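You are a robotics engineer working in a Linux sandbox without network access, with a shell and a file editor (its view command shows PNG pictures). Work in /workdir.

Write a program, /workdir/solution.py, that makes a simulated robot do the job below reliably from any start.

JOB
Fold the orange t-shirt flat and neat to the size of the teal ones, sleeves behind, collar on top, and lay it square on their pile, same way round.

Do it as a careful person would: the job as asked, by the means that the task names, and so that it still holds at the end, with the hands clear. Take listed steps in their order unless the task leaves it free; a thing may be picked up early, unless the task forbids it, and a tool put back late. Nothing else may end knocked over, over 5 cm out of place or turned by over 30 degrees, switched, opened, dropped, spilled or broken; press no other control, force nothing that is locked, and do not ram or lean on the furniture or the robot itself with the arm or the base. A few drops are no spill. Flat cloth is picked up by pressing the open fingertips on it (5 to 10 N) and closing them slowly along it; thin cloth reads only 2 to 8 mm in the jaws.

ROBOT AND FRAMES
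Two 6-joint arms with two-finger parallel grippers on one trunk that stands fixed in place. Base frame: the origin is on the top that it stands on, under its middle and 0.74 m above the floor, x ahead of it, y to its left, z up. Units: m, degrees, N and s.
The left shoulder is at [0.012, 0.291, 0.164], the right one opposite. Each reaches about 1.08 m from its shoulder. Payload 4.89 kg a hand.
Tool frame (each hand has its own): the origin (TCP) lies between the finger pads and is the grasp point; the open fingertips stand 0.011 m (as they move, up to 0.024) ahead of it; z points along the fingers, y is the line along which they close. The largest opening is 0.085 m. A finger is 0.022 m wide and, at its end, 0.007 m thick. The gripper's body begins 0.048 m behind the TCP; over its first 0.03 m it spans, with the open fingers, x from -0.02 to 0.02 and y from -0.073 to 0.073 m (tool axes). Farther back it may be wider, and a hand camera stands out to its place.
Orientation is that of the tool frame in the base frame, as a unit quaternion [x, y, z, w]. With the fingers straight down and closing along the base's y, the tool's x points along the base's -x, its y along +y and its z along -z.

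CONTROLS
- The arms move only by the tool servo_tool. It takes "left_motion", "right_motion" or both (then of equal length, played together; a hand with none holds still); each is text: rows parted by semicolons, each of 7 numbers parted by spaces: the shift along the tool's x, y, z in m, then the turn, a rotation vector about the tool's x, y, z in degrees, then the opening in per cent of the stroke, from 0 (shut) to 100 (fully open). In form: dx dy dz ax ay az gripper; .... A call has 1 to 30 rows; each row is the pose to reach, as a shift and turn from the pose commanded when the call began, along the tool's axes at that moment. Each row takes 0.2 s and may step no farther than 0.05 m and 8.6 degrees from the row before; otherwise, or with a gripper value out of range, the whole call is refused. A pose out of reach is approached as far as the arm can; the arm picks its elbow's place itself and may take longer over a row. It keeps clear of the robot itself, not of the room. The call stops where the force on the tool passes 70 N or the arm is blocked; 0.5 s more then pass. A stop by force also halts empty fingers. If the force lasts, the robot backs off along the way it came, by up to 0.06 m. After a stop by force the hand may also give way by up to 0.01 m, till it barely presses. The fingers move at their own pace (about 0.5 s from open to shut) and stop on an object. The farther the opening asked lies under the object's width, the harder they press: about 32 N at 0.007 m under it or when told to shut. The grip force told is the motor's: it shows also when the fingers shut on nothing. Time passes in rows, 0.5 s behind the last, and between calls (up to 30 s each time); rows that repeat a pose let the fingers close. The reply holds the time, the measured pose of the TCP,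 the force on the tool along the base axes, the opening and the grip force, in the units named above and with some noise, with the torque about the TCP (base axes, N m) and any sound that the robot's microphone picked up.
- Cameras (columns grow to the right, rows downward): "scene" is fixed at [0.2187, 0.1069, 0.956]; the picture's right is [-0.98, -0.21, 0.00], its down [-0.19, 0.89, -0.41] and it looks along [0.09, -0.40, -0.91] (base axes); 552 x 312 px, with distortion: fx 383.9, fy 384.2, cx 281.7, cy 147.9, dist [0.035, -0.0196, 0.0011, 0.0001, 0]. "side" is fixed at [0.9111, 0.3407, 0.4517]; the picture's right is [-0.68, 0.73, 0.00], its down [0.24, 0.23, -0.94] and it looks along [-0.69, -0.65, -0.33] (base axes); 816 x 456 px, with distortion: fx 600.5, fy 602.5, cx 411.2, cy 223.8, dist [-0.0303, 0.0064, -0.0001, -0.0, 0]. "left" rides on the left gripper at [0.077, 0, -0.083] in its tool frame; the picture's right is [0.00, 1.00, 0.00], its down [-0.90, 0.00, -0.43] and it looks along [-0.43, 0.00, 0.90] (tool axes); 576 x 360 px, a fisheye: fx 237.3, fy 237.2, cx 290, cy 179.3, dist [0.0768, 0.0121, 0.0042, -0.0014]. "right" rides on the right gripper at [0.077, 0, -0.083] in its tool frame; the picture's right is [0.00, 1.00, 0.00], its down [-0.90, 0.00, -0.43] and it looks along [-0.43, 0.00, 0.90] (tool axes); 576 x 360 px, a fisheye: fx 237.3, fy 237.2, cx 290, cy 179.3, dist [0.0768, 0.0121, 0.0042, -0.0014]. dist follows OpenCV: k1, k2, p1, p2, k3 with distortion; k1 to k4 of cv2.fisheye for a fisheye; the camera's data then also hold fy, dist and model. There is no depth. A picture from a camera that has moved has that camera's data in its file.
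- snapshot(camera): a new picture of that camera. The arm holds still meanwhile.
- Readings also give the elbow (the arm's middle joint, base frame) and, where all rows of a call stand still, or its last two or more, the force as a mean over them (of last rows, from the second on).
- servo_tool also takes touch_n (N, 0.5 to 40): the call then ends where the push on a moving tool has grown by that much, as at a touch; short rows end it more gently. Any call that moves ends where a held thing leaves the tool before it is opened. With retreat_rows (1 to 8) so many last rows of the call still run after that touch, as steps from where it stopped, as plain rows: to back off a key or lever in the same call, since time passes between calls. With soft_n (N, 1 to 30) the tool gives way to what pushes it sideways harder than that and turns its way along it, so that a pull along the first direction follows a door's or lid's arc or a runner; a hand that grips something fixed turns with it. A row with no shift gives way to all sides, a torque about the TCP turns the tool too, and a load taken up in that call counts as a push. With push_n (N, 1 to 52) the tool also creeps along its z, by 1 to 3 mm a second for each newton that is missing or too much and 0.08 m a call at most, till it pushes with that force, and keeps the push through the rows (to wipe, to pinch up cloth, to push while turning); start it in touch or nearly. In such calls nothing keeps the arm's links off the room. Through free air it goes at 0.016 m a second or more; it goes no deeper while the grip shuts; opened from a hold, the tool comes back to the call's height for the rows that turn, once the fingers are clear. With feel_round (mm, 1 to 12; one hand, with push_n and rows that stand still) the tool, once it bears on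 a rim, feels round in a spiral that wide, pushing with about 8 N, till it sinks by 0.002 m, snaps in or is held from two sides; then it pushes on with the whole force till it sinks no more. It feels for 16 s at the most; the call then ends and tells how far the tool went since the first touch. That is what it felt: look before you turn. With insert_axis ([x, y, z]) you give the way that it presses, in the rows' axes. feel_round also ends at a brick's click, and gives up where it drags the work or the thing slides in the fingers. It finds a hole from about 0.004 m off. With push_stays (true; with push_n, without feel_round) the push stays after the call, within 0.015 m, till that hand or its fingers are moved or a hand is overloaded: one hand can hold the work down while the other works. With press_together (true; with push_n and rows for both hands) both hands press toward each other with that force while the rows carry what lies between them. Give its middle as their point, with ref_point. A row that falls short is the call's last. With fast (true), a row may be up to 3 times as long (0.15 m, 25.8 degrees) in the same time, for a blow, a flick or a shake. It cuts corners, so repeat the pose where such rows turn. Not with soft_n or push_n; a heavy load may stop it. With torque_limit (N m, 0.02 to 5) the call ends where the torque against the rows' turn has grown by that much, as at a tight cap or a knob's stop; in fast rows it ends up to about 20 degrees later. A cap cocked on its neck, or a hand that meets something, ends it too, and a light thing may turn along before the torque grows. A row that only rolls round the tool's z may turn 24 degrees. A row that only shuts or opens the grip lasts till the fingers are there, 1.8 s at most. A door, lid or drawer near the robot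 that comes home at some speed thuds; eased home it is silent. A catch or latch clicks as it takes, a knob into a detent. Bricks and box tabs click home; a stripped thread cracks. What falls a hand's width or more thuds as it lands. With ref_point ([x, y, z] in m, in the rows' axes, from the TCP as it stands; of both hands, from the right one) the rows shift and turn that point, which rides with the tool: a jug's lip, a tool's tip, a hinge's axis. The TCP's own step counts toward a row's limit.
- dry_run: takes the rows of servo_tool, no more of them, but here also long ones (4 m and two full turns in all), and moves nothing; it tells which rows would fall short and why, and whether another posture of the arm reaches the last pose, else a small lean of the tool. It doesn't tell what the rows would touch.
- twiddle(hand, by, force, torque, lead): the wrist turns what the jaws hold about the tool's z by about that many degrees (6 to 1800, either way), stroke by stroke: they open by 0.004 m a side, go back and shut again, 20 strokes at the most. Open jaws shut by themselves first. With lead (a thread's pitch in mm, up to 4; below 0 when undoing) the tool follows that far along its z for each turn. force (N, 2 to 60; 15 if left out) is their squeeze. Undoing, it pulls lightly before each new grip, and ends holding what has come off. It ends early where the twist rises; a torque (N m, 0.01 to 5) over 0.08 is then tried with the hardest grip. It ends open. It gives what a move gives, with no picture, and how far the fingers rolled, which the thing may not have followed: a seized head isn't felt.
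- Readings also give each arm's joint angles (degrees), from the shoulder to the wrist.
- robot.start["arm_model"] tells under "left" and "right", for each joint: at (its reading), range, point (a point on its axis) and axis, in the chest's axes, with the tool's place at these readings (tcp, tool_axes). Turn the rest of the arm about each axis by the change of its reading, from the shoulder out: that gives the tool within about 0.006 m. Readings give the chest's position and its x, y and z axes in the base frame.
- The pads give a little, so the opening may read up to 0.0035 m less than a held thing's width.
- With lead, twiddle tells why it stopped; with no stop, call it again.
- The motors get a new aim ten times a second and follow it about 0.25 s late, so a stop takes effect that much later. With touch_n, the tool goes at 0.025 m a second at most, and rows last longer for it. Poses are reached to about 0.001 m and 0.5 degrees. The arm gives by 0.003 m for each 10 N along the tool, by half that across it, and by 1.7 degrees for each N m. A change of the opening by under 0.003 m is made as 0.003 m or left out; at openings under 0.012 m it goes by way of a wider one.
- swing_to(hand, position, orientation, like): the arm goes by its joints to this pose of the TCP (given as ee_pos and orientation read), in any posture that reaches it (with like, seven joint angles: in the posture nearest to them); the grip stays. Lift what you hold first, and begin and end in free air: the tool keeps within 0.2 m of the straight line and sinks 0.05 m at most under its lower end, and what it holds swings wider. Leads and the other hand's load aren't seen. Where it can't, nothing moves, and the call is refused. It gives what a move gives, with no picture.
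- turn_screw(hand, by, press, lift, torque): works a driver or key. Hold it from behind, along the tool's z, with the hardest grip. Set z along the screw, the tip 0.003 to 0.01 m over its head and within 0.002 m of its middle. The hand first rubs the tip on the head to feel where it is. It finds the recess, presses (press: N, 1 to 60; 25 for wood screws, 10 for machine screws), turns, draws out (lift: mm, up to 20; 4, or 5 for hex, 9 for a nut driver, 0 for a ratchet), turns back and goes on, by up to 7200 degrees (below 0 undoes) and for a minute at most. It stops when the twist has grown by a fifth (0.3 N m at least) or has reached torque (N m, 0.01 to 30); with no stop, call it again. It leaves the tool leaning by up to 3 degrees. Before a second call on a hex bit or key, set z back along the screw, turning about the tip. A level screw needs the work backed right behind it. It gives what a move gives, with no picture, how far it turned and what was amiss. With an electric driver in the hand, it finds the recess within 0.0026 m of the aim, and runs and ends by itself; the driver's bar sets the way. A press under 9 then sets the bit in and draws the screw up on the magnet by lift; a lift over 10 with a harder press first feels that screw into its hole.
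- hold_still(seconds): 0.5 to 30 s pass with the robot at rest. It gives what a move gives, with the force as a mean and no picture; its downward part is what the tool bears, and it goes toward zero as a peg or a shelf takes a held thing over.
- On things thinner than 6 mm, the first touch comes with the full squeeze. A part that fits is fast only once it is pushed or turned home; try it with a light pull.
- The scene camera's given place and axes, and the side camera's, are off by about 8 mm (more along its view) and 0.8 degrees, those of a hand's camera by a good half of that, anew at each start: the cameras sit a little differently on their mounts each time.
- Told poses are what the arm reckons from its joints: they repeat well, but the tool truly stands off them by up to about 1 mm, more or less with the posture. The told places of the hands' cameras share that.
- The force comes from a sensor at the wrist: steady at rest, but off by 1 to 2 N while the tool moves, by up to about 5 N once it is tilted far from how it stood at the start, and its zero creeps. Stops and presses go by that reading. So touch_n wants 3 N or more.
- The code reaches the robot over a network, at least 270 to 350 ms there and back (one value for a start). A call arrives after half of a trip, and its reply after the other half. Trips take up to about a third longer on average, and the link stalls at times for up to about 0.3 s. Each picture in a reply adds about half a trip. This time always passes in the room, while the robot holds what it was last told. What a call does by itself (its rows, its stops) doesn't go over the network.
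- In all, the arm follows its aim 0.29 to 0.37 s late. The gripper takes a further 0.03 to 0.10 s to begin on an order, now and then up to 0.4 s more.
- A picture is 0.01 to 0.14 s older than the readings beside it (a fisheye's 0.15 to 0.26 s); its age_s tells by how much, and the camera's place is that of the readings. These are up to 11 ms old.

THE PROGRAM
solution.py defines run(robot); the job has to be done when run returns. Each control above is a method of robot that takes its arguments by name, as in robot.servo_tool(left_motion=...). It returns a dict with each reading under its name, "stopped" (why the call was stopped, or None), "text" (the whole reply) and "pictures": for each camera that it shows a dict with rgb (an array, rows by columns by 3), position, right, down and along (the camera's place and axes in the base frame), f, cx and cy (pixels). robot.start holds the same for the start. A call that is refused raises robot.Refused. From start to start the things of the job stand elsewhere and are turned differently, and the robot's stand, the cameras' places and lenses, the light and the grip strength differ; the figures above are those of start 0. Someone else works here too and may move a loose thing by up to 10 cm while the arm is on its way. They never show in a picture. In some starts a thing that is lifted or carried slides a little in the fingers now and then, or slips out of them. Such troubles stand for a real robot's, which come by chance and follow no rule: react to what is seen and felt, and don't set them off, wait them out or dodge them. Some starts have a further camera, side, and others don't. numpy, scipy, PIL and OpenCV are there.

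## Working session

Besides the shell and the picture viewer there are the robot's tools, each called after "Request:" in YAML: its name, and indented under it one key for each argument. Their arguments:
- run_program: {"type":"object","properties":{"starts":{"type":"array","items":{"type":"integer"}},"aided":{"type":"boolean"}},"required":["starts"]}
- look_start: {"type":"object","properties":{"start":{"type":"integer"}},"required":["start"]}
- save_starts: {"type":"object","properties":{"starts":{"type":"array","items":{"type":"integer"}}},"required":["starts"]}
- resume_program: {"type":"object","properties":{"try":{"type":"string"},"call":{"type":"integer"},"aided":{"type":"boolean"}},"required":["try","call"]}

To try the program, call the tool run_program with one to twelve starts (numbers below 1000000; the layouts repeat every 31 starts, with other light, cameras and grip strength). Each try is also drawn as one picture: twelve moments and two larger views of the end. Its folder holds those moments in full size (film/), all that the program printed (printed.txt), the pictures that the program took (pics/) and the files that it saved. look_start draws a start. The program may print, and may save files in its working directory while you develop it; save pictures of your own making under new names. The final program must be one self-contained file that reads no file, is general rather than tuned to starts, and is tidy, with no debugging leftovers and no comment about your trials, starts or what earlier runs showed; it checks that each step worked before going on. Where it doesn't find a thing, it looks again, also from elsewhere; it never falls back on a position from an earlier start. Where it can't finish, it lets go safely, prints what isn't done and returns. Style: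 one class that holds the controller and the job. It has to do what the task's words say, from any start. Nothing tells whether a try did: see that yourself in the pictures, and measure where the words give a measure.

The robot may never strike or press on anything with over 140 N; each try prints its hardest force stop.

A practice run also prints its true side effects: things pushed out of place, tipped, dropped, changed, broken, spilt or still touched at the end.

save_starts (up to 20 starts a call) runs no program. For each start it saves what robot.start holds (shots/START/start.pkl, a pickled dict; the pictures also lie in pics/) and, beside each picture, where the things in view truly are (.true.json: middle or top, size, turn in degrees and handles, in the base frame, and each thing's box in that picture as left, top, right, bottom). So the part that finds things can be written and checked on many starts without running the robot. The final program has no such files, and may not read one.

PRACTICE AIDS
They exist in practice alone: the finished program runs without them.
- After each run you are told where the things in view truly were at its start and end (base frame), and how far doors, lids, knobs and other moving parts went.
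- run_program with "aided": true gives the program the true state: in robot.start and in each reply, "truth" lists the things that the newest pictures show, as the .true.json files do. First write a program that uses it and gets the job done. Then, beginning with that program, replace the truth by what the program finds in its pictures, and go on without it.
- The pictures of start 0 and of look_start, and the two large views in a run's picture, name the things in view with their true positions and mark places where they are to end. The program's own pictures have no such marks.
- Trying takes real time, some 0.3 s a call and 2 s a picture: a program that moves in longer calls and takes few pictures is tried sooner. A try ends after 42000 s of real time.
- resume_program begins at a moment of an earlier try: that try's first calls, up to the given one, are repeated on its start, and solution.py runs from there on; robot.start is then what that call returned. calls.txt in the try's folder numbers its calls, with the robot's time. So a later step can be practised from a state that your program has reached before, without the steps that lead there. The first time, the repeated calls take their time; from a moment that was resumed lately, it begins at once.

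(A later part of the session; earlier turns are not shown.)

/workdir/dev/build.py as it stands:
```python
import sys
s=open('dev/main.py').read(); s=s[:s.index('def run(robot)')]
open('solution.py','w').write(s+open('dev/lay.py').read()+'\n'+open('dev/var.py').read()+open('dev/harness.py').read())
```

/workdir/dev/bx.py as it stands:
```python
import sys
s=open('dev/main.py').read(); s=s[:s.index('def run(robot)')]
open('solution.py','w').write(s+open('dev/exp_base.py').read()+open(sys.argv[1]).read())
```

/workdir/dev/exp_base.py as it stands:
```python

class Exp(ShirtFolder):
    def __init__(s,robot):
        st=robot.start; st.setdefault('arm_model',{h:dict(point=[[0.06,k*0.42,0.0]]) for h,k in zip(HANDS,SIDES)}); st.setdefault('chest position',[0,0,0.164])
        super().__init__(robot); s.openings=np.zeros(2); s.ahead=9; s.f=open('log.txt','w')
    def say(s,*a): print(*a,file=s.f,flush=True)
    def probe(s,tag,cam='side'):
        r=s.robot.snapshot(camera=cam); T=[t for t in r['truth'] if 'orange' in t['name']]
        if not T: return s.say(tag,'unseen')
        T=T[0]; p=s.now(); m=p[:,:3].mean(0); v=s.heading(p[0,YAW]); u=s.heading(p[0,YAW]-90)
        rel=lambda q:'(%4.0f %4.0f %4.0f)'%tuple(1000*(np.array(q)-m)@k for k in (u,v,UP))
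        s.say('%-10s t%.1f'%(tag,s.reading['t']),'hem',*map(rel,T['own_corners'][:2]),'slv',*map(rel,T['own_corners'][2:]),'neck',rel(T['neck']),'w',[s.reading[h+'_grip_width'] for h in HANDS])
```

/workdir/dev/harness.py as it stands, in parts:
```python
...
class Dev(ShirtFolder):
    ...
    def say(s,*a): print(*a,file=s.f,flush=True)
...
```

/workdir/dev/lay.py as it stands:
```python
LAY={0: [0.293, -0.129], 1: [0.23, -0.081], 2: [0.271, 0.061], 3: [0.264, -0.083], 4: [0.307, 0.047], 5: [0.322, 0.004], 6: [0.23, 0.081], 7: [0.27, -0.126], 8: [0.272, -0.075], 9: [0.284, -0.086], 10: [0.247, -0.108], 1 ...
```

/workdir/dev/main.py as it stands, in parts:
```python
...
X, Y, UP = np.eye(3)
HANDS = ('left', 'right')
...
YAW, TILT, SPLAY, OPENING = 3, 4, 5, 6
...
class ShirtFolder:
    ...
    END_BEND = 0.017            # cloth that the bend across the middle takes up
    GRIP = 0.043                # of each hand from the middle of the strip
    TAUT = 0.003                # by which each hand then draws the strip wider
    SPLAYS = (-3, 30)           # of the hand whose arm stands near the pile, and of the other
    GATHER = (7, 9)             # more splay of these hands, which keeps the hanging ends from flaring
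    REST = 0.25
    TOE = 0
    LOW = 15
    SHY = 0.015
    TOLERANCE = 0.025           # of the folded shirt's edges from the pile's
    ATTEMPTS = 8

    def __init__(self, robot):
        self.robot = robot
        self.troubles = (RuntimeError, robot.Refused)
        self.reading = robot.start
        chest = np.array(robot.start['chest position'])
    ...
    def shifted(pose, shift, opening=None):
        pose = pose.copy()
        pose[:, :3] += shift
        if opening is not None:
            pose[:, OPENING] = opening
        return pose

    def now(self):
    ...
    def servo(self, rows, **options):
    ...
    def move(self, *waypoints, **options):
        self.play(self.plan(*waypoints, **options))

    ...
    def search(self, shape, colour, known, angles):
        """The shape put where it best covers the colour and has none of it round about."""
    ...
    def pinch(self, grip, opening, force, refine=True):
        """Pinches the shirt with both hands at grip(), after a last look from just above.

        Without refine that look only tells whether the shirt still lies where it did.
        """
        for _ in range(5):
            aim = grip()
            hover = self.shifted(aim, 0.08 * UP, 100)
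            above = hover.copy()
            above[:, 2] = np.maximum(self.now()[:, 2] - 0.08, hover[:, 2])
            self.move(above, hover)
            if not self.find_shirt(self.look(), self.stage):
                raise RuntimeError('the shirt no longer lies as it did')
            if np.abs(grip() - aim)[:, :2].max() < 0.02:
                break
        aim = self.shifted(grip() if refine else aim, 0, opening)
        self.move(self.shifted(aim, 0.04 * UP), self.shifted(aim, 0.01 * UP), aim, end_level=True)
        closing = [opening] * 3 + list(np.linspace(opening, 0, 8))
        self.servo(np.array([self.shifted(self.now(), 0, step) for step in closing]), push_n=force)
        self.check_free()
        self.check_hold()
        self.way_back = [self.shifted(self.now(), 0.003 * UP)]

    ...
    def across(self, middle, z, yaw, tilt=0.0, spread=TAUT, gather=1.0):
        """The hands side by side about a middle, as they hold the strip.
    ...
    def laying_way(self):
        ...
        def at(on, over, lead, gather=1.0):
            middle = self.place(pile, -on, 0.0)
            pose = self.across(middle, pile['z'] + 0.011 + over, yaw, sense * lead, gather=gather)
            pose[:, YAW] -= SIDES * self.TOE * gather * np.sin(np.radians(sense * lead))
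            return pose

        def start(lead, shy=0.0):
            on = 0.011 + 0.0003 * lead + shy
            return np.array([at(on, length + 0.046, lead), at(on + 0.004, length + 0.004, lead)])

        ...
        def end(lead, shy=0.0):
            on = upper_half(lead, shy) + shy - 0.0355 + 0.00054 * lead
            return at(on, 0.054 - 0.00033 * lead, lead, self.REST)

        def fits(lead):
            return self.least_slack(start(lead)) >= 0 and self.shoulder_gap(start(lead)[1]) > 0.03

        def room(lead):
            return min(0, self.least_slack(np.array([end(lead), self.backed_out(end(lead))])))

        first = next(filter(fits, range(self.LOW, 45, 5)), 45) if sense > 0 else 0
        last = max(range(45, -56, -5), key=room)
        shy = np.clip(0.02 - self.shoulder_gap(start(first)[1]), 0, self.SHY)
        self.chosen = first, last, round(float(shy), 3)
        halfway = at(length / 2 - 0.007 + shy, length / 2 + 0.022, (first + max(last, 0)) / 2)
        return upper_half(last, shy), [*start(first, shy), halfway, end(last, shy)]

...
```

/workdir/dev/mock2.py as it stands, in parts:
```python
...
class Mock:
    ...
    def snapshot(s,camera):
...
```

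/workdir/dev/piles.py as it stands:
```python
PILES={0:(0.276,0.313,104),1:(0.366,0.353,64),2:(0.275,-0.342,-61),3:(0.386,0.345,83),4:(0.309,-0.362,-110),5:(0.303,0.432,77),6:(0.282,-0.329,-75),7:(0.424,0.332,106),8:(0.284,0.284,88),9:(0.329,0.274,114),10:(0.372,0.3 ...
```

View /workdir/dev/a.png

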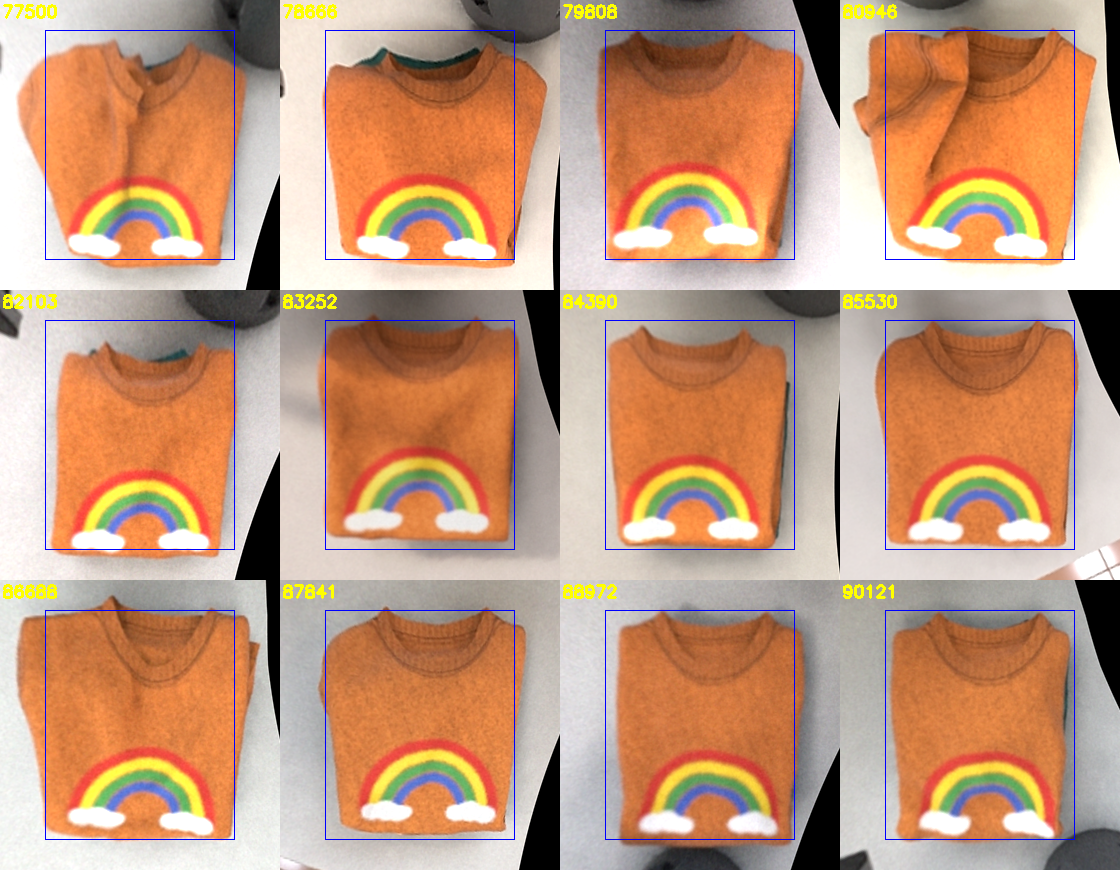

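```bash
cd /workdir && S="77500 78666 79808 80946 82103 83252 84390 85530 86688 87841 88972 90121"; python dev/st.py 022 $S | cut -c1-125; python dev/st.py 018 62000 63290 64556 65818 67085 68358 69637 70909 72181 73447 74712 75987 | cut -c1-125; python dev/strip.py 022 strip $S; grep -n -A12 "match\|TROUBLE" runs/022_start79808/log.txt | grep -v "^--" | cut -c1-170 | sed -n 28,70p
```

```text
77500 far flap  65 top  88 | hem w 165 flaps n/f  67  69 top  88  81 sleeve n/f 142 162 z  28 | fold u -117 -105 v -81  70 to
78666 far flap  63 top  88 | hem w 172 flaps n/f  65  66 top  84  88 sleeve n/f 143 151 z  24 | fold u -120 -107 v -87  81 to
79808 far flap  65 top  89 | hem w 169 flaps n/f  65  72 top  97  77 sleeve n/f 138 163 z  22 | fold u -109 -107 v -82  87 to
80946 far flap  64 top  90 | hem w 170 flaps n/f  70  70 top  95  80 sleeve n/f 142 150 z  23 | fold u -113 -97 v -80  85 top
82103 far flap  67 top  88 | hem w 175 flaps n/f  68  68 top  78  89 sleeve n/f 149 155 z  22 | fold u -116 -113 v -82  78 to
83252 far flap  66 top  88 | hem w 178 flaps n/f  64  69 top  86  88 sleeve n/f 145 151 z  21 | fold u -113 -102 v -86  93 to
84390 far flap  61 top  89 | hem w 170 flaps n/f  65  76 top  88  79 sleeve n/f 151 165 z  28 | fold u -110 -108 v -79  78 to
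85530 far flap  66 top  89 | hem w 173 flaps n/f  66  70 top  68  81 sleeve n/f 142 134 z  24 | fold u -111 -102 v -87  87 to
86688 far flap  66 top  88 | hem w 171 flaps n/f  60  70 top  86  90 sleeve n/f 152 149 z  21 | fold u -109 -97 v -86  93 top
87841 far flap  66 top  88 | hem w 173 flaps n/f  66  71 top  87  80 sleeve n/f 154 150 z  23 | fold u -107 -100 v -83  75 to
88972 far flap  67 top  97 | hem w 161 flaps n/f  64  82 top  84  85 sleeve n/f 134 156 z  26 | fold u -107 -106 v -85  83 to
90121 far flap  69 top  85 | hem w 164 flaps n/f  65  69 top  88  54 sleeve n/f 142 140 z  24 | fold u -106 -112 v -72  76 to
62000 far flap  66 top  89 | hem w 171 flaps n/f  62  69 top  94  80 sleeve n/f 143 147 z  26 | fold u -115 -106 v -86  82 to
63290 far flap  64 top  88 | hem w 177 flaps n/f  65  67 top  88  80 sleeve n/f 133 150 z  22 | fold u -114 -105 v -85  92 to
64556 far flap  63 top  88 | hem w 171 flaps n/f  68  67 top  98  85 sleeve n/f 139  66 z  27 | fold u -113 -107 v -81  82 to
65818 far flap  66 top  89 | hem w 169 flaps n/f  67  70 top  76  86 sleeve n/f 144  22 z  25 | fold u -111 -100 v -78  91 to
67085 far flap  66 top  88 | hem w 174 flaps n/f  69  69 top  79  83 sleeve n/f 146 142 z  23 | fold u -109 -107 v -89  79 to
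68358 far flap  66 top  88 | hem w 172 flaps n/f  63  70 top  87  87 sleeve n/f 132 152 z  27 | fold u -113 -107 v -87  79 to
69637 far flap  58 top  87 | hem w 170 flaps n/f  69  66 top  73  89 sleeve n/f 147 148 z  25 | fold u -111 -104 v -85  86 to
70909 far flap  62 top  87 | hem w 171 flaps n/f  67  69 top  88  79 sleeve n/f 122 158 z  24 | fold u -112 -103 v -80  79 to
72181 far flap  68 top  89 | hem w 169 flaps n/f  66  70 top  79  80 sleeve n/f 131 156 z  25 | fold u -108 -110 v -79  77 to
73447 far flap  67 top  89 | hem w 174 flaps n/f  68  71 top  87  80 sleeve n/f 131 148 z  22 | fold u -112 -111 v -80  79 to
74712 far flap  67 top  87 | hem w 173 flaps n/f  59  71 top  79  90 sleeve n/f 142 147 z  24 | fold u -121 -123 v -83  84 to
75987 far flap  68 top  85 | hem w 167 flaps n/f  68  70 top  77  89 sleeve n/f 128 152 z  24 | fold u -120 -120 v -83  80 to
32-TRUE {'name': 'orange t-shirt', 'centre': [0.362, -0.098, 0.004], 'corners': [[0.227, 0.132, 0.002], [0.142, -0.215, 0.002], [0.484, -0.288, 0.009], [0.483, 0.133, 0.0
33-  t40.4 pinch [[0.301, 0.11, 0.029, 89.837, 0.243, 0.243], [0.302, -0.274, 0.029, -90.162, -0.162, 0.0]] w [0.0384, 0.038] F [[-0.3, 0.4, 0.1], [-0.4, 0.9, 0.1]]
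34-  t48.5 pinch [[0.301, 0.11, 0.027, 89.919, -0.081, 0.405], [0.302, -0.274, 0.027, -90.163, -0.324, 0.325]] w [0.0044, 0.0032] F [[0.3, -0.8, 1.7], [0.1, 0.2, 2.7]]
35-  t56.2 carry [[0.304, 0.111, 0.029, 89.471, -44.896, -0.218], [0.304, -0.275, 0.03, -90.085, -4.782, 0.085]] w [0.0039, 0.0032] F [[-0.6, 0.0, 0.2], [0.7, 0.4, 2.4]]
36-  t58.5 release [[0.284, 0.11, 0.092, 89.471, -44.896, -0.218], [0.284, -0.274, 0.092, -89.757, 0.009, -4.053]] w [0.0191, 0.0191] F [[-0.9, 0.3, -0.4], [-0.5, 0.2, 0.
37-  t60.9 look_along [[0.37, 0.111, 0.2, 90.0, 0.081, 0.405], [0.371, -0.274, 0.2, -90.162, 0.243, 0.081]] w [0.0851, 0.0851] F [[-0.6, 0.2, -0.6], [-0.9, 0.0, 0.1]]
38-LOOK
39:   match orange 7 0.881
40-SHIRT strip {'x': 0.397, 'y': -0.319, 'angle': -89.136, 'scale': 0.999, 'plus_hem': 0.086, 'plus_top': 0.066, 'minus_hem': 0.08, 'minus_top': 0.105, 'length': 0.446, '
41-TRUE {'name': 'orange t-shirt', 'centre': [0.384, -0.101, 0.007], 'corners': [[0.291, -0.284, 0.006], [0.465, -0.295, 0.004], [0.475, 0.127, 0.014], [0.306, 0.127, 0.0
42-  t64.6 view_pile [[0.36, 0.287, 0.261, 90.0, -0.081, 0.081], [0.42, -0.109, 0.26, -90.162, 0.162, -0.0]] w [0.0851, 0.0851] F [[-0.5, -0.4, -0.5], [-0.7, -0.5, 0.0]]
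43-LOOK
44:   match teal 3 0.945
45:   match teal 3 0.945
46-PILEFIT [0.291 0.314 0.028] 151.5 w0.185 l0.221 {'name': 'folded teal t-shirt', 'centre': [0.289, 0.316, 0.031], 'size': [0.189, 0.229, 0.021], 'yaw': 62.0, 'tilt': 0,
47-  t69.8 lay_on_pile [[0.343, 0.02, 0.205, 178.27, -0.412, -3.099], [0.43, -0.183, 0.206, -2.14, -0.019, 30.018]] w [0.0851, 0.0851] F [[-0.4, -0.2, -0.3], [-1.3, -0.2,
48-  t71.9 pinch [[0.343, -0.079, 0.117, 177.821, 0.209, 1.035], [0.429, -0.082, 0.116, -1.92, -0.082, 29.798]] w [0.0851, 0.0851] F [[-0.1, 0.2, 0.2], [-1.4, -0.1, -0.4]
49-LOOK
50:   match orange 7 0.950
51:TROUBLE Traceback (most recent call last):
52-  File "solution.py", line 816, in fold
53-    expected = steps[self.stage]()
54-  File "solution.py", line 770, in lay_on_pile
55-    self.pinch(grip, 50, 9, refine=False)
56-    ~~~~~~~~~~^^^^^^^^^^^^^^^^^^^^^^^^^^^
57-  File "solution.py", line 573, in pinch
58-    raise RuntimeError('the shirt no longer lies as it did')
59-RuntimeError: the shirt no longer lies as it did
60-
61-  t75.0 let_go [[0.343, -0.079, 0.16, 177.82, 0.324, 1.037], [0.429, -0.083, 0.16, -1.95, -0.195, 29.689]] w [0.0851, 0.0851] F [[-0.4, 0.2, -0.9], [-1.7, 0.2, -0.9]]
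62-LOOK
63:   match orange 7 0.951
64-SHIRT strip {'x': 0.398, 'y': -0.311, 'angle': -88.789, 'scale': 0.999, 'plus_hem': 0.087, 'plus_top': 0.067, 'minus_hem': 0.079, 'minus_top': 0.104, 'length': 0.446, 
65-TRUE {'name': 'orange t-shirt', 'centre': [0.384, -0.101, 0.007], 'corners': [[0.291, -0.284, 0.006], [0.465, -0.295, 0.004], [0.475, 0.127, 0.014], [0.306, 0.127, 0.0
66-  t80.0 view_pile [[0.36, 0.289, 0.261, 89.838, 0.324, 0.0], [0.42, -0.105, 0.26, -89.838, -0.081, -0.243]] w [0.0851, 0.0851] F [[-0.4, -0.3, -0.5], [-1.0, 0.4, -0.7]
67-LOOK
68:   match teal 3 0.940
69:   match teal 3 0.940
70-PILEFIT [0.29  0.314 0.028] 151.6 w0.185 l0.221 {'name': 'folded teal t-shirt', 'centre': [0.289, 0.316, 0.031], 'size': [0.189, 0.229, 0.021], 'yaw': 62.0, 'tilt': 0,
71-  t85.3 lay_on_pile [[0.345, 0.027, 0.205, 178.394, -0.078, -2.636], [0.43, -0.175, 0.206, -1.75, 0.115, 30.157]] w [0.0851, 0.0851] F [[-0.1, 0.2, -0.4], [-0.9, -0.2,
72-  t87.4 pinch [[0.344, -0.072, 0.115, 178.512, -0.24, 0.799], [0.429, -0.074, 0.116, -1.698, -0.138, 30.02]] w [0.0851, 0.0851] F [[-0.5, 0.3, -0.3], [-1.4, -0.3, -0.3
73-LOOK
74:   match orange 7 0.947
```

View /workdir/dev/a.png

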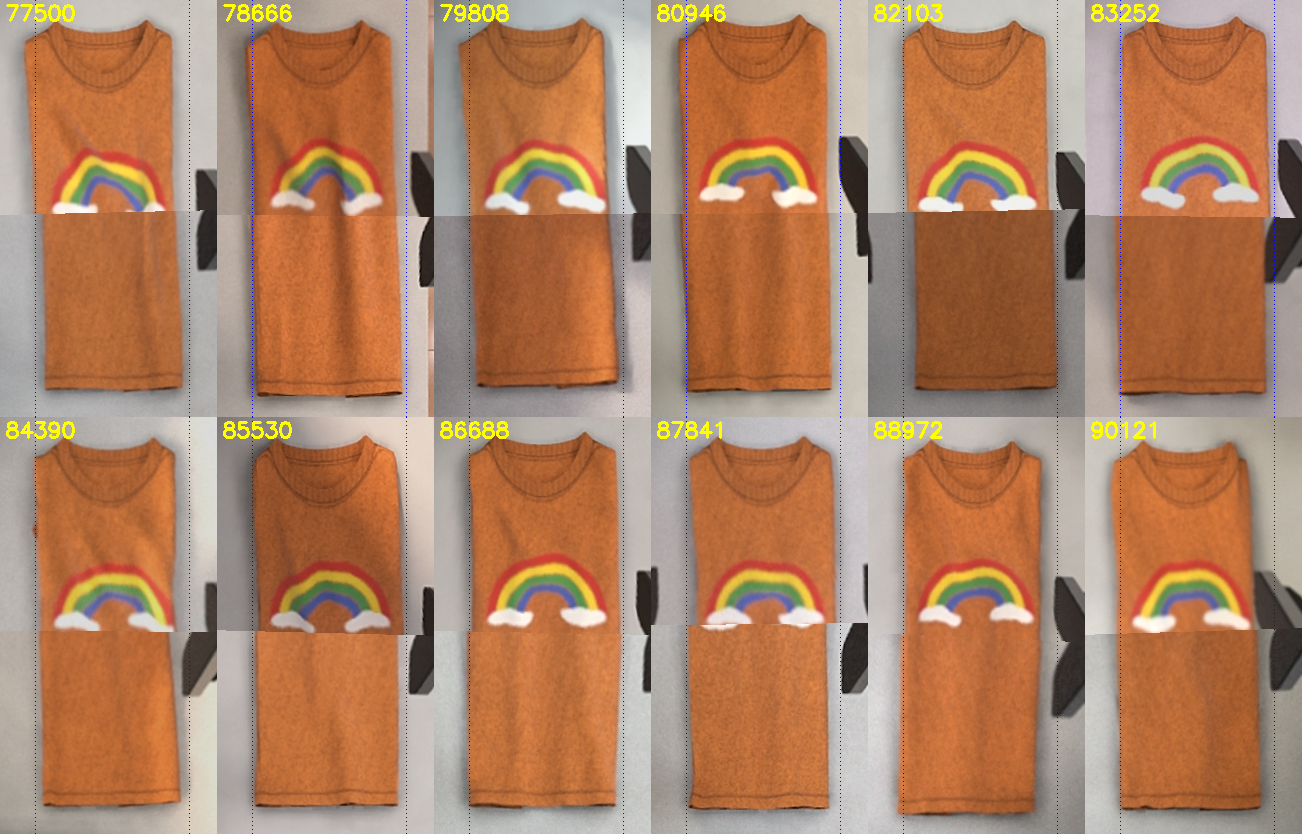

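```bash
cd /workdir && ls runs/022_start86688/film runs/022_start86688/pics | tr '\n' ' ' | sed 's/[0-9a-z_]*\.json//g'; echo; grep -v "^TRUE\|match\|LOOK" runs/022_start86688/log.txt | cut -c1-230 | tail -18
```

```text
runs/022_start86688/film: 00_0s.png 01_5s.png 02_26s.png 03_33s.png 04_38s.png 05_58s.png 06_64s.png 07_77s.png 08_87s.png 09_95s.png 10_108s.png 11_112s.png  runs/022_start86688/pics:  000_left.png  000_right.png  000_scene.png  000_side.png  001_left.png  002_right.png  004_left.png  005_right.png  008_left.png  009_right.png  012_left.png  013_right.png  021_left.png  022_right.png  024_left.png  026_right.png  034_left.png  035_right.png  038_left.png  039_right.png  043_left.png  044_right.png  052_left.png  053_right.png  059_left.png  060_right.png  063_side.png  064_left.png  065_right.png 
CHOSEN (20, 45, 0.0)
  t99.4 lay_on_pile [[0.48, 0.327, 0.077, 77.857, 45.442, -1.7], [0.464, 0.238, 0.078, -98.678, 44.874, 32.586]] w [0.0061, 0.0029] F [[-0.4, -3.7, 1.1], [1.0, 2.7, 0.2]]
  t102.5 lay_on_pile [[0.517, 0.319, 0.116, 77.768, 45.427, -1.488], [0.49, 0.204, 0.111, -98.678, 44.874, 32.586]] w [0.0241, 0.0241] F [[-0.2, -1.3, 1.4], [2.0, 0.0, 0.1]]
  t104.4 lay_on_pile [[0.526, 0.358, 0.186, 77.796, 45.216, -1.516], [0.483, 0.165, 0.181, -98.759, 45.219, 32.382]] w [0.0853, 0.0853] F [[0.9, -2.3, 0.2], [1.6, 1.0, 0.1]]
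  t107.2 view_pile [[0.36, 0.279, 0.26, 89.838, -0.324, 0.162], [0.419, -0.116, 0.26, -90.162, -0.243, 0.081]] w [0.0853, 0.0853] F [[-0.3, 0.8, -1.1], [0.6, 0.3, 0.1]]
OVERHANG [ 5.  4. 28. 21.]
TROUBLE Traceback (most recent call last):
  File "solution.py", line 830, in do_job
    self.check_packet()
    ~~~~~~~~~~~~~~~~~^^
  File "solution.py", line 808, in check_packet
    raise RuntimeError(f'{what} is off by {np.abs(off).max():.3f} m')
RuntimeError: an edge is off by 0.028 m

  t110.1 let_go [[0.36, 0.279, 0.264, 89.838, -0.243, 0.243], [0.419, -0.116, 0.264, -90.162, -0.243, -0.081]] w [0.0853, 0.0853] F [[-0.6, -0.3, -1.2], [0.5, -0.4, -0.7]]
RESULT 12 top 0.087 cor [[-0.109, -0.086], [-0.097, 0.093], [0.092, -0.102], [0.096, 0.102]] neck [0.107, -0.024] own [[0.071, 0.076], [0.079, -0.103], [0.042, 0.032], [0.081, 0.018]]
LAST {'name': 'orange t-shirt', 'centre': [0.36, 0.298, 0.056], 'corners': [[0.244, 0.219, 0.067], [0.435, 0.195, 0.058], [0.478, 0.369, 0.066], [0.283, 0.419, 0.069]], 'top_z': 0.087, 'own_corners': [[0.273, 0.24, 0.05], [0.296, 
PILE 0.356 0.303 -0.984807753012208 0.17364817766693028
```

View /workdir/runs/022_start86688/film.png

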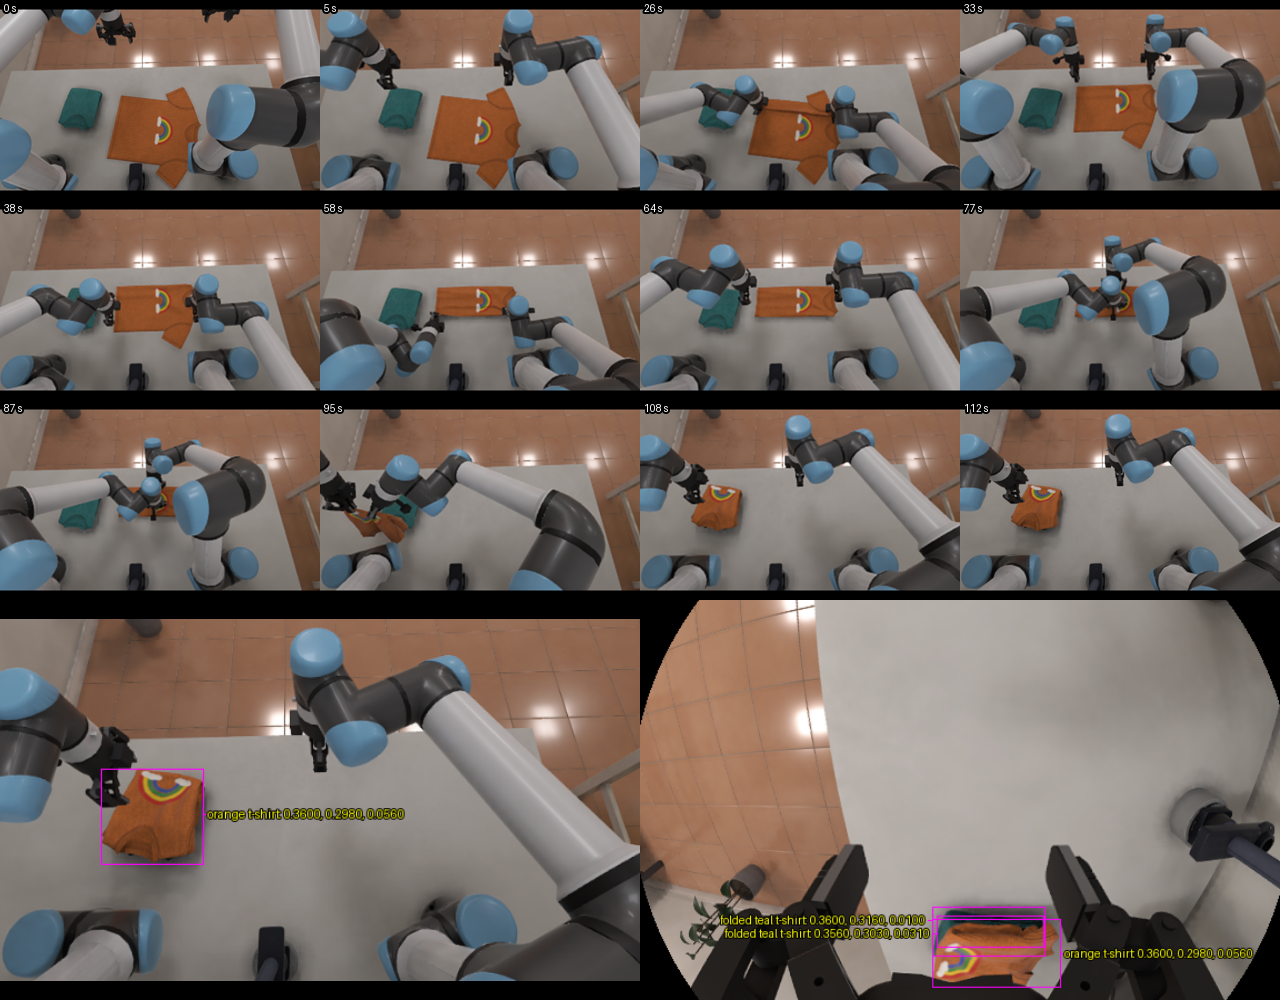

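```bash
cd /workdir && cat > dev/w.py <<'E'
import sys,re,glob,ast,subprocess
for run in sys.argv[1:]:
    M={int(l.split()[0]):l for l in subprocess.run(['python','dev/meas.py',run],capture_output=True,text=True).stdout.split('\n') if l[:6].strip().isdigit()}
    for n in M:
        L=[l for l in open(f'runs/{run}_start{n}/log.txt') if l.startswith('  t')]
        k=[i for i,l in enumerate(L) if ' pinch ' in l][-1]
        W=[ast.literal_eval(re.search(r' w (\[.*?\])',l)[1]) for l in L[k:]]; W=[w for w in W if max(w)<0.015]
        print(run,M[n][:11],' '.join('%.1f/%.1f'%(1000*a,1000*b) for a,b in (W[0],W[1],W[-1])),re.search(r'v \S*\s*\S+\s+\S+',M[n])[0][:12],re.search(r'W \S+ \S+ \S+',M[n])[0])
E
python dev/w.py 016 018 022
```

```text
016   3100 L0   7.5/6.5 7.3/6.0 6.0/5.5 v  -98  96 W 172 186 192
016   3322 L5   7.7/7.7 7.7/6.7 6.5/6.0 v  -96 103 W 173 187 197
016   3542 L8   7.5/7.5 7.5/7.2 7.2/6.4 v -103  98 s W 178 187 199
016   3765 L14  7.1/7.7 7.1/7.1 6.0/6.0 v  -97  99 W 179 190 186
016   3969 L1   8.0/8.0 7.7/7.2 6.4/6.1 v -110 106 s W 184 200 212
016   4188 L3   6.7/8.0 6.3/7.6 5.7/6.7 v  -93 103 W 171 187 195
016   4409 L7   7.6/7.2 7.6/7.2 6.0/4.4 v -101 105 s W 176 191 203
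016   4628 L9   6.7/6.7 6.7/6.4 6.4/4.5 v -100  99 s W 174 185 196
016   4847 L11  7.2/7.7 7.2/7.2 6.4/6.1 v  -99  98 W 178 190 196
016   5065 L12  8.3/8.1 7.5/7.3 6.0/6.0 v -105 107 s W 179 196 212
016   5272 L2   5.5/7.5 5.5/7.5 4.9/6.7 v -100  93 s W 175 179 189
016   5491 L4   6.8/7.6 6.5/7.2 6.1/6.1 v  -92  99 W 171 186 183
018  62000 L0   6.9/7.1 6.9/6.9 6.0/5.3 v -105 105 s W 180 200 206
018  63290 L19  8.7/7.5 8.4/6.9 7.5/3.9 v  -97 104 W 178 189 200
018  64556 L14  8.4/6.4 8.0/6.0 6.8/4.8 v -104  96 s W 176 185 199
018  65818 L5   7.6/7.2 7.2/6.8 6.4/6.4 v -109  81 s W 167 181 186
018  67085 L1   6.4/6.7 6.4/6.7 5.3/4.5 v -101  99 s W 175 191 197
018  68358 L3   7.6/7.6 7.6/7.3 6.4/6.4 v  -96  88 W 177 183 182
018  69637 L11  7.6/7.6 7.2/6.8 6.5/6.5 v  -95  92 W 166 172 183
018  70909 L12  8.1/7.5 7.5/6.7 5.2/6.1 v -107  82 s W 165 175 188
018  72181 L13  6.9/6.9 6.4/6.4 6.0/4.4 v  -97  91 W 168 182 185
018  73447 L8   7.9/6.5 7.6/6.0 6.5/5.3 v -106 100 s W 174 193 204
018  74712 L2   6.0/7.2 5.2/7.2 4.4/6.0 v  -91  99 W 175 183 189
018  75987 L6   7.3/7.7 6.6/7.3 5.9/6.6 v  -95  90 W 168 177 181
022  77500 L0   7.8/6.7 7.8/3.7 5.9/3.7 v -105 121 s W 170 208 222
022  78666 L19  8.1/8.1 7.5/4.1 6.1/3.5 v -126  97 s W 183 206 220
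022  79808 L14  8.5/7.6 7.6/7.6 3.9/6.9 v -102 103 s W 178 190 202
022  80946 L5   7.5/4.7 7.5/3.1 6.8/2.9 v -115 125 s W 185 208 221
022  82103 L15  7.2/6.8 6.8/6.8 6.4/6.0 v  -95  89 W 168 175 174
022  83252 L17  6.4/8.0 6.4/6.7 5.6/6.4 v  -98 102 W 184 188 200
022  84390 L8   7.7/7.7 7.3/7.3 6.4/6.4 v  -86  91 W 163 173 175
022  85530 L1   8.8/8.0 8.3/7.7 7.1/6.5 v  -97 104 W 179 188 200
022  86688 L12  7.9/5.8 7.2/3.2 6.1/2.9 v -118 122 s W 193 215 236
022  87841 L18  7.6/5.6 7.2/3.6 6.8/3.2 v -105 100 s W 172 186 200
022  88972 L2   8.0/7.6 7.2/7.2 6.8/6.0 v -104  83 s W 169 182 184
022  90121 L4   8.0/6.7 7.0/6.4 6.4/6.1 v  -89  89 W 162 170 175
```

```bash
cd /workdir && cat > dev/w2.py <<'E'
import sys,re,glob,ast,numpy as np
for run in sys.argv[1:]:
    for d in sorted(glob.glob(f'runs/{run}_start*'),key=lambda d:int(d.split('start')[1])):
        A=open(d+'/log.txt').read().split('\n'); K=[i for i,l in enumerate(A) if ' pinch ' in l and l.startswith('  t')]; k=K[-1]
        T=ast.literal_eval([l for l in A[:k] if l.startswith('TRUE')][-1][5:]); P=np.array(ast.literal_eval(re.search(r'\[\[.*?\]\]',A[k])[0])); w=ast.literal_eval(re.search(r' w (\[.*?\])',A[k])[1]); w1=ast.literal_eval(re.search(r' w (\[.*?\])',A[k+1])[1])
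        c=np.array(T['corners']); oc=np.array(T['own_corners']); h=c[np.argsort(np.abs(c[:,1]-oc[0,1]))]; hem=h[:2][np.argsort(h[:2,0])]; top=h[2:][np.argsort(h[2:,0])]
        o=np.argsort(P[:,0]); e=[np.interp(P[o[j],1],*zip(*sorted([(hem[j,1],hem[j,0]),(top[j,1],top[j,0])]))) for j in (0,1)]
        print(run,d.split('start')[1].rjust(6),'near/far edge dist %2.0f %2.0f'%(1000*(P[o[0],0]-e[0]),1000*(e[1]-P[o[1],0])),'from neck %3.0f'%(1000*abs(P[o[1],1]-T['neck'][1])),'z',np.round(1000*P[o,2]),'w %.1f %.1f > %.1f %.1f'%(*(1000*np.array(w)[o]),*(1000*np.array(w1)[o])),'yaw %.0f'%P[0,3],'splay',np.round(P[o,5]))
E
python dev/w2.py 017 018 022
```

```text
017  31000 near/far edge dist 43 47 from neck 222 z [30. 29.] w 8.0 6.7 > 7.7 6.7 yaw 179 splay [-7. 39.]
017  32166 near/far edge dist 44 53 from neck 223 z [29. 29.] w 6.8 7.2 > 6.5 6.8 yaw 179 splay [-7. 39.]
017  33309 near/far edge dist 43 47 from neck 223 z [29. 29.] w 7.2 8.3 > 6.8 7.2 yaw 179 splay [-7. 39.]
017  34455 near/far edge dist 45 53 from neck 220 z [29. 29.] w 6.4 6.4 > 6.4 6.4 yaw 177 splay [-7. 38.]
017  35593 near/far edge dist 45 51 from neck 225 z [30. 29.] w 7.2 8.9 > 7.2 7.9 yaw 179 splay [-11.  39.]
017  36752 near/far edge dist 47 54 from neck 225 z [28. 29.] w 7.6 7.2 > 6.8 7.2 yaw 179 splay [-3. 35.]
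017  37888 near/far edge dist 53 28 from neck 221 z [30. 29.] w 8.8 8.4 > 7.6 7.6 yaw 182 splay [30. -3.]
017  39033 near/far edge dist 50 27 from neck 222 z [30. 28.] w 8.4 7.5 > 7.2 6.9 yaw 181 splay [31. -3.]
017  40194 near/far edge dist 46 46 from neck 225 z [28. 29.] w 7.3 6.7 > 6.7 6.5 yaw 181 splay [-3. 29.]
017  41339 near/far edge dist 40 51 from neck 222 z [29. 30.] w 6.5 6.7 > 6.5 6.5 yaw 180 splay [ 1. 30.]
017  42480 near/far edge dist 48 46 from neck 222 z [29. 29.] w 7.3 7.3 > 6.6 7.3 yaw 177 splay [-7. 38.]
017  43630 near/far edge dist 40 53 from neck 217 z [29. 29.] w 7.6 6.1 > 7.2 6.1 yaw 179 splay [-7. 38.]
018  62000 near/far edge dist 47 46 from neck 219 z [28. 29.] w 6.9 7.1 > 6.9 6.9 yaw 179 splay [ 1. 30.]
018  63290 near/far edge dist 45 47 from neck 220 z [28. 29.] w 8.7 7.5 > 8.4 6.9 yaw 178 splay [ 1. 30.]
018  64556 near/far edge dist 46 51 from neck 219 z [28. 30.] w 8.4 6.4 > 8.0 6.0 yaw 180 splay [ 1. 30.]
018  65818 near/far edge dist 41 44 from neck 220 z [28. 30.] w 7.6 7.2 > 7.2 6.8 yaw 180 splay [-3. 30.]
018  67085 near/far edge dist 46 42 from neck 214 z [28. 30.] w 6.4 6.7 > 6.4 6.7 yaw 177 splay [ 1. 30.]
018  68358 near/far edge dist 44 48 from neck 217 z [29. 30.] w 7.6 7.6 > 7.6 7.3 yaw 178 splay [ 1. 30.]
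018  69637 near/far edge dist 41 46 from neck 215 z [29. 30.] w 7.6 7.6 > 7.2 6.8 yaw 178 splay [ 1. 30.]
018  70909 near/far edge dist 44 44 from neck 217 z [28. 29.] w 8.1 7.5 > 7.5 6.7 yaw 178 splay [ 1. 30.]
018  72181 near/far edge dist 44 45 from neck 215 z [28. 30.] w 6.9 6.9 > 6.4 6.4 yaw 179 splay [-2. 31.]
018  73447 near/far edge dist 45 45 from neck 218 z [28. 30.] w 7.9 6.5 > 7.6 6.0 yaw 179 splay [ 1. 30.]
018  74712 near/far edge dist 49 41 from neck 218 z [30. 29.] w 6.0 7.2 > 5.2 7.2 yaw 181 splay [30. -3.]
018  75987 near/far edge dist 48 39 from neck 216 z [30. 29.] w 7.3 7.7 > 6.6 7.3 yaw 182 splay [30. -3.]
022  77500 near/far edge dist 43 43 from neck 216 z [28. 30.] w 7.8 6.7 > 7.8 3.7 yaw 179 splay [ 1. 30.]
022  78666 near/far edge dist 44 49 from neck 217 z [28. 30.] w 8.1 8.1 > 7.5 4.1 yaw 178 splay [ 1. 30.]
022  79808 near/far edge dist 45 45 from neck 224 z [28. 29.] w 8.5 7.6 > 7.6 7.6 yaw 178 splay [ 1. 30.]
022  80946 near/far edge dist 46 47 from neck 221 z [28. 29.] w 7.5 4.7 > 7.5 3.1 yaw 180 splay [-3. 30.]
022  82103 near/far edge dist 43 46 from neck 215 z [28. 29.] w 7.2 6.8 > 6.8 6.8 yaw 180 splay [-3. 30.]
022  83252 near/far edge dist 43 52 from neck 218 z [28. 29.] w 6.4 8.0 > 6.4 6.7 yaw 178 splay [ 1. 30.]
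022  84390 near/far edge dist 42 47 from neck 217 z [28. 30.] w 7.7 7.7 > 7.3 7.3 yaw 178 splay [ 1. 30.]
022  85530 near/far edge dist 40 42 from neck 215 z [28. 30.] w 8.8 8.0 > 8.3 7.7 yaw 178 splay [ 1. 30.]
022  86688 near/far edge dist 47 47 from neck 221 z [28. 30.] w 7.9 5.8 > 7.2 3.2 yaw 179 splay [ 1. 30.]
022  87841 near/far edge dist 46 43 from neck 218 z [28. 30.] w 7.6 5.6 > 7.2 3.6 yaw 179 splay [-3. 30.]
022  88972 near/far edge dist 48 36 from neck 204 z [29. 28.] w 8.0 7.6 > 7.2 7.2 yaw 182 splay [30. -3.]
022  90121 near/far edge dist 46 27 from neck 212 z [30. 28.] w 8.0 6.7 > 7.0 6.4 yaw 180 splay [30. -4.]
```

```bash
cd /workdir && cat > dev/hv.py <<'E'
import sys,glob,cv2,numpy as np
rows=[]
for n in sys.argv[2:]:
    d=f'runs/{sys.argv[1]}_start{n}'; R=sorted(glob.glob(d+'/pics/*_right.png')); L=sorted(glob.glob(d+'/pics/*_left.png'))
    ims=[cv2.imread(f)[60:360,88:488] for f in (R[-4],L[-3],R[-3])]
    im=np.hstack(ims); cv2.putText(im,n,(5,20),0,0.7,(0,255,255),2); rows.append(im)
cv2.imwrite('dev/a.png',np.vstack(rows))
E
python dev/hv.py 022 86688 80946 78666 82103
```

```text
(no output)
```

View /workdir/dev/a.png

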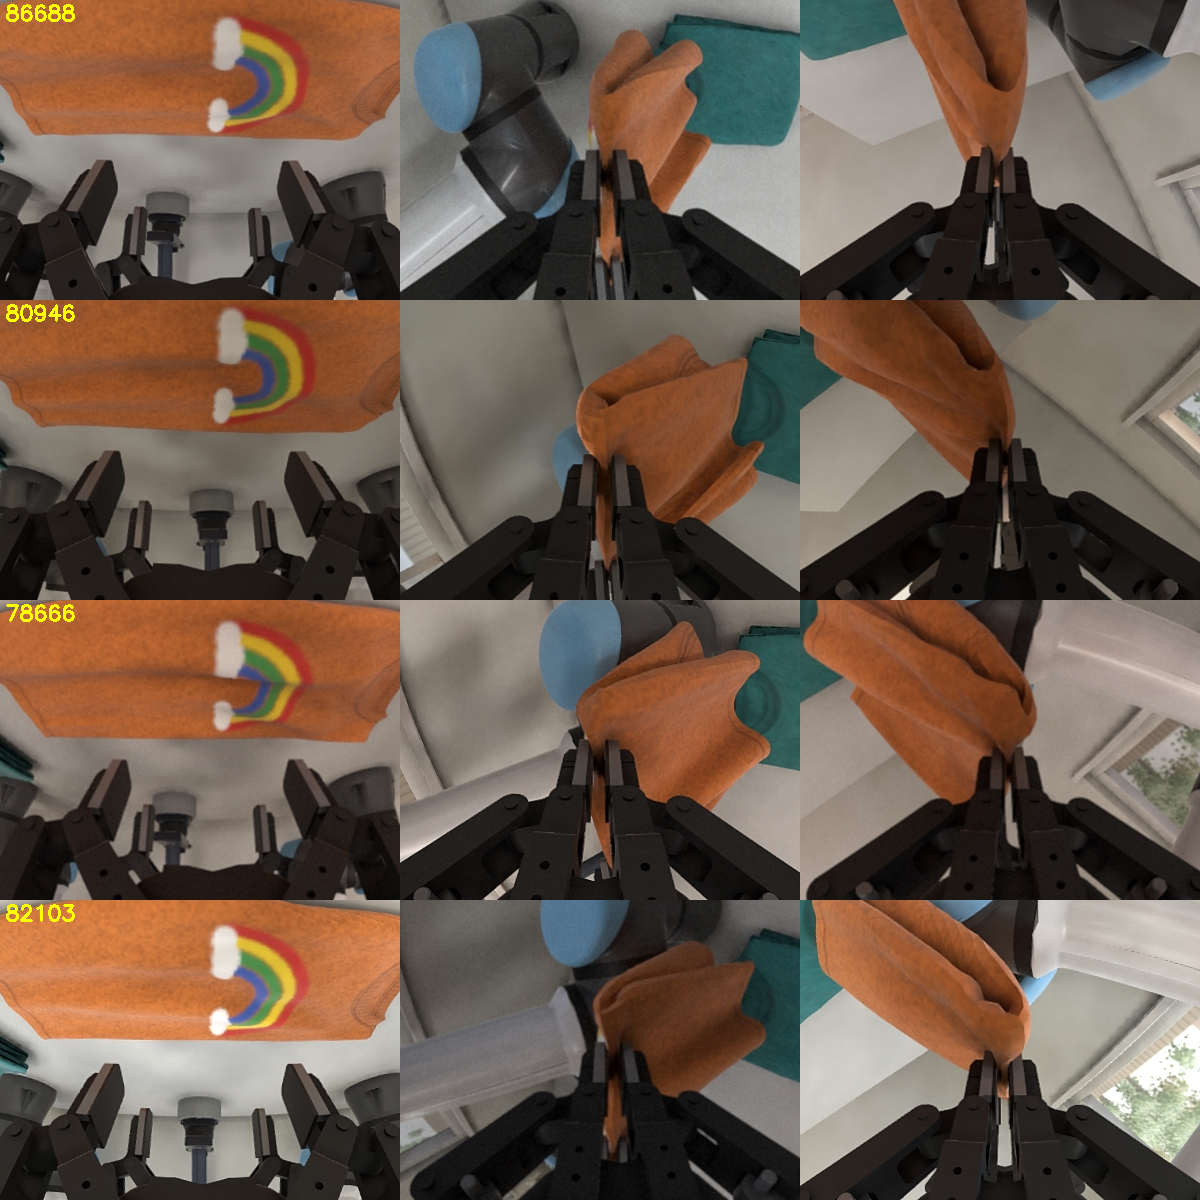

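```bash
cd /workdir && tail -22 runs/022_start86688/calls.txt | cut -c1-100 | head -14; for n in 77500 78666 80946 87841; do grep -n "push_n" runs/022_start$n/calls.txt | cut -c1-60 | tail -1; done; grep " pinch " runs/022_start86688/log.txt | tail -3 | cut -c1-220
```

```text
30 67.3 s snapshot
31 67.8 s snapshot
32 72.2 s servo_tool
33 74.3 s servo_tool
34 74.6 s snapshot
35 75.1 s snapshot
36 77.4 s servo_tool
37 86.5 s servo_tool
38 89.5 s servo_tool
39 94.7 s servo_tool
40 95.0 s snapshot
41 95.5 s snapshot
42 99.4 s servo_tool
43 102.5 s servo_tool
  t74.3 pinch [[0.35, -0.082, 0.117, 178.854, -0.014, 1.375], [0.435, -0.084, 0.116, -0.974, -0.094, 30.129]] w [0.0853, 0.0853] F [[-0.4, -0.4, -0.7], [1.1, -0.1, 0.6]]
  t77.4 pinch [[0.349, -0.082, 0.036, 178.853, 0.105, 0.918], [0.435, -0.083, 0.036, -1.336, -0.116, 30.019]] w [0.0428, 0.0425] F [[-0.2, -0.4, 0.5], [1.1, -0.6, 1.0]]
  t86.5 pinch [[0.35, -0.082, 0.028, 178.852, 0.218, 1.148], [0.43, -0.082, 0.03, -1.586, -0.173, 29.659]] w [0.0079, 0.0058] F [[-0.3, -1.6, 8.9], [1.2, 1.2, 9.8]]
```

```bash
cd /workdir && cat > dev/x3.py <<'E'
def run(robot):
    OPEN,FORCE,STEPS=65,9,10
    s=Exp(robot); s.openings=np.array([100.,100.]); s.pile=dict(y=1); here=s.now(); here[:,SPLAY]=(-3,30)
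    aim=s.shifted(here,0,OPEN); aim[:,2]=0.036
    w=lambda t:s.say(t,[s.reading[h+'_grip_width'] for h in HANDS],np.round(s.now()[:,:3],3).tolist(),[s.reading[h+'_ft_force'] for h in HANDS])
    s.move(s.shifted(aim,0.04*UP),s.shifted(aim,0.01*UP),aim,end_level=True)
    s.servo(np.array([s.shifted(s.now(),0,k) for k in [OPEN]*3+list(np.linspace(OPEN,0,STEPS))]),push_n=FORCE); w('pinch')
    middle,yaw=s.now()[:,:3].mean(axis=0),s.now()[0,YAW]
    for z,g in ((0.05,0),(0.1,0),(0.2,0.5),(0.306,1)): s.move(s.across(middle,z,yaw,gather=g),step=0.03,paired=True); w(z)
    s.robot.snapshot(camera='right')
E
python dev/bx.py dev/x3.py; for n in 77500 78666 80946 87841; do python - <<E
L=open('runs/022_start$n/calls.txt').read().split('\n'); T=[(l.split()[0],float(l.split()[1])) for l in L if l[:1].isdigit()]
print($n,[T[i-2][0] for i in range(1,len(T)) if T[i][1]-T[i-1][1]>6.5])
E
done
```

```text
77500 ['11', '21', '22', '35']
78666 ['11', '22', '35']
80946 ['14', '24', '25', '38']
87841 ['14', '24', '25', '38']
```

Request:
resume_program:
  try: "022_start86688"
  call: 35
  aided: true

```text
start 86688: the program ran to its end; ended at 94 s after 7 calls; force stops 0; side effects: rainbow tee is still touched; picture: runs/023_start86688/film.png
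truly, at the start (base frame, m): orange t-shirt middle [0.233, -0.099, 0.002], its own corners (two of the hem, then the upper outer ends) [[0.433, 0.104, 0.002], [0.104, 0.155, 0.002], [-0.034, -0.173, 0.003], [0.465, -0.251, 0.003]], the middle of its top edge [0.202, -0.299, 0.002], 100% lying open; folded teal t-shirt middle [0.356, 0.303, 0.031], turned 80.0 degrees; folded teal t-shirt middle [0.36, 0.316, 0.01], turned 77.0 degrees
truly, at the end (base frame, m): orange t-shirt middle [0.386, -0.084, 0.197], its own corners (two of the hem, then the upper outer ends) [[0.408, -0.059, 0.097], [0.343, -0.072, 0.089], [0.425, -0.087, 0.148], [0.349, -0.091, 0.146]], the middle of its top edge [0.373, -0.108, 0.083], 10% lying open
```

```bash
cd /workdir; cat runs/023*/log.txt
```

```text
pinch [0.0079, 0.0076] [[0.35, -0.083, 0.028], [0.43, -0.082, 0.03]] [[0.0, -0.6, 8.9], [0.8, -0.9, 9.6]]
0.05 [0.0076, 0.0072] [[0.343, -0.08, 0.047], [0.434, -0.084, 0.046]] [[1.9, 0.1, -0.1], [-0.5, 0.1, 0.4]]
0.1 [0.0076, 0.0072] [[0.344, -0.082, 0.1], [0.436, -0.084, 0.099]] [[1.9, 0.2, -0.7], [-1.2, -0.4, 0.3]]
0.2 [0.0076, 0.0072] [[0.344, -0.082, 0.2], [0.436, -0.083, 0.201]] [[0.1, 0.3, -1.2], [0.3, 0.5, 0.4]]
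0.306 [0.0076, 0.0072] [[0.344, -0.081, 0.306], [0.437, -0.084, 0.307]] [[-0.6, -0.1, -0.5], [0.7, 0.2, 0.6]]
```

```bash
cd /workdir && python - <<'E'
s=open('dev/main.py').read()
def rep(a,b):
    global s
    assert s.count(a)==1,(a,s.count(a)); s=s.replace(a,b)
rep("self.pinch(grip, 50, 9, refine=False)","self.pinch(grip, 65, 9, refine=False)")
rep("list(np.linspace(opening, 0, 8))","list(np.linspace(opening, 0, round(opening / 6)))")
rep("at(on, length + 0.046, lead), at(on + 0.004, length + 0.004, lead)","at(on, length + 0.042, lead), at(on + 0.004, length - 0.001, lead)")
rep("shy - 0.0355 + 0.00054 * lead","shy - 0.04 + 0.00054 * lead")
rep("at(length / 2 - 0.007 + shy, length / 2 + 0.022,","at(length / 2 - 0.01 + shy, length / 2 + 0.019,")
rep("np.clip(0.02 - self.shoulder_gap","np.clip(0.01 - self.shoulder_gap")
rep("TOE = 0\n","TOE = 6\n"); rep("SHY = 0.015","SHY = 0.01")
open('dev/main.py','w').write(s)
E
cat > dev/var.py <<'E'
VAR={0:dict(TOE=14),19:dict(TOE=14)}
E
python dev/mock2.py 0 2 19 && python dev/build.py
```

```text
  lay [[[45, 4], [45, 39]], [[45, 3], [45, 38]], [[45, -1], [45, 32]]] The shirt lies folded on the pile.
0 ok t 67 calls 25 snaps 22 cpu 8
  lay [[[0, 39], [0, 4]], [[12, 33], [12, 3]], [[50, 32], [50, -1]]] The shirt lies folded on the pile.
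2 ok t 67 calls 25 snaps 22 cpu 7
  lay [[[45, 4], [45, 39]], [[45, 3], [45, 38]], [[45, -1], [45, 32]]] The shirt lies folded on the pile.
19 ok t 67 calls 25 snaps 22 cpu 9
```

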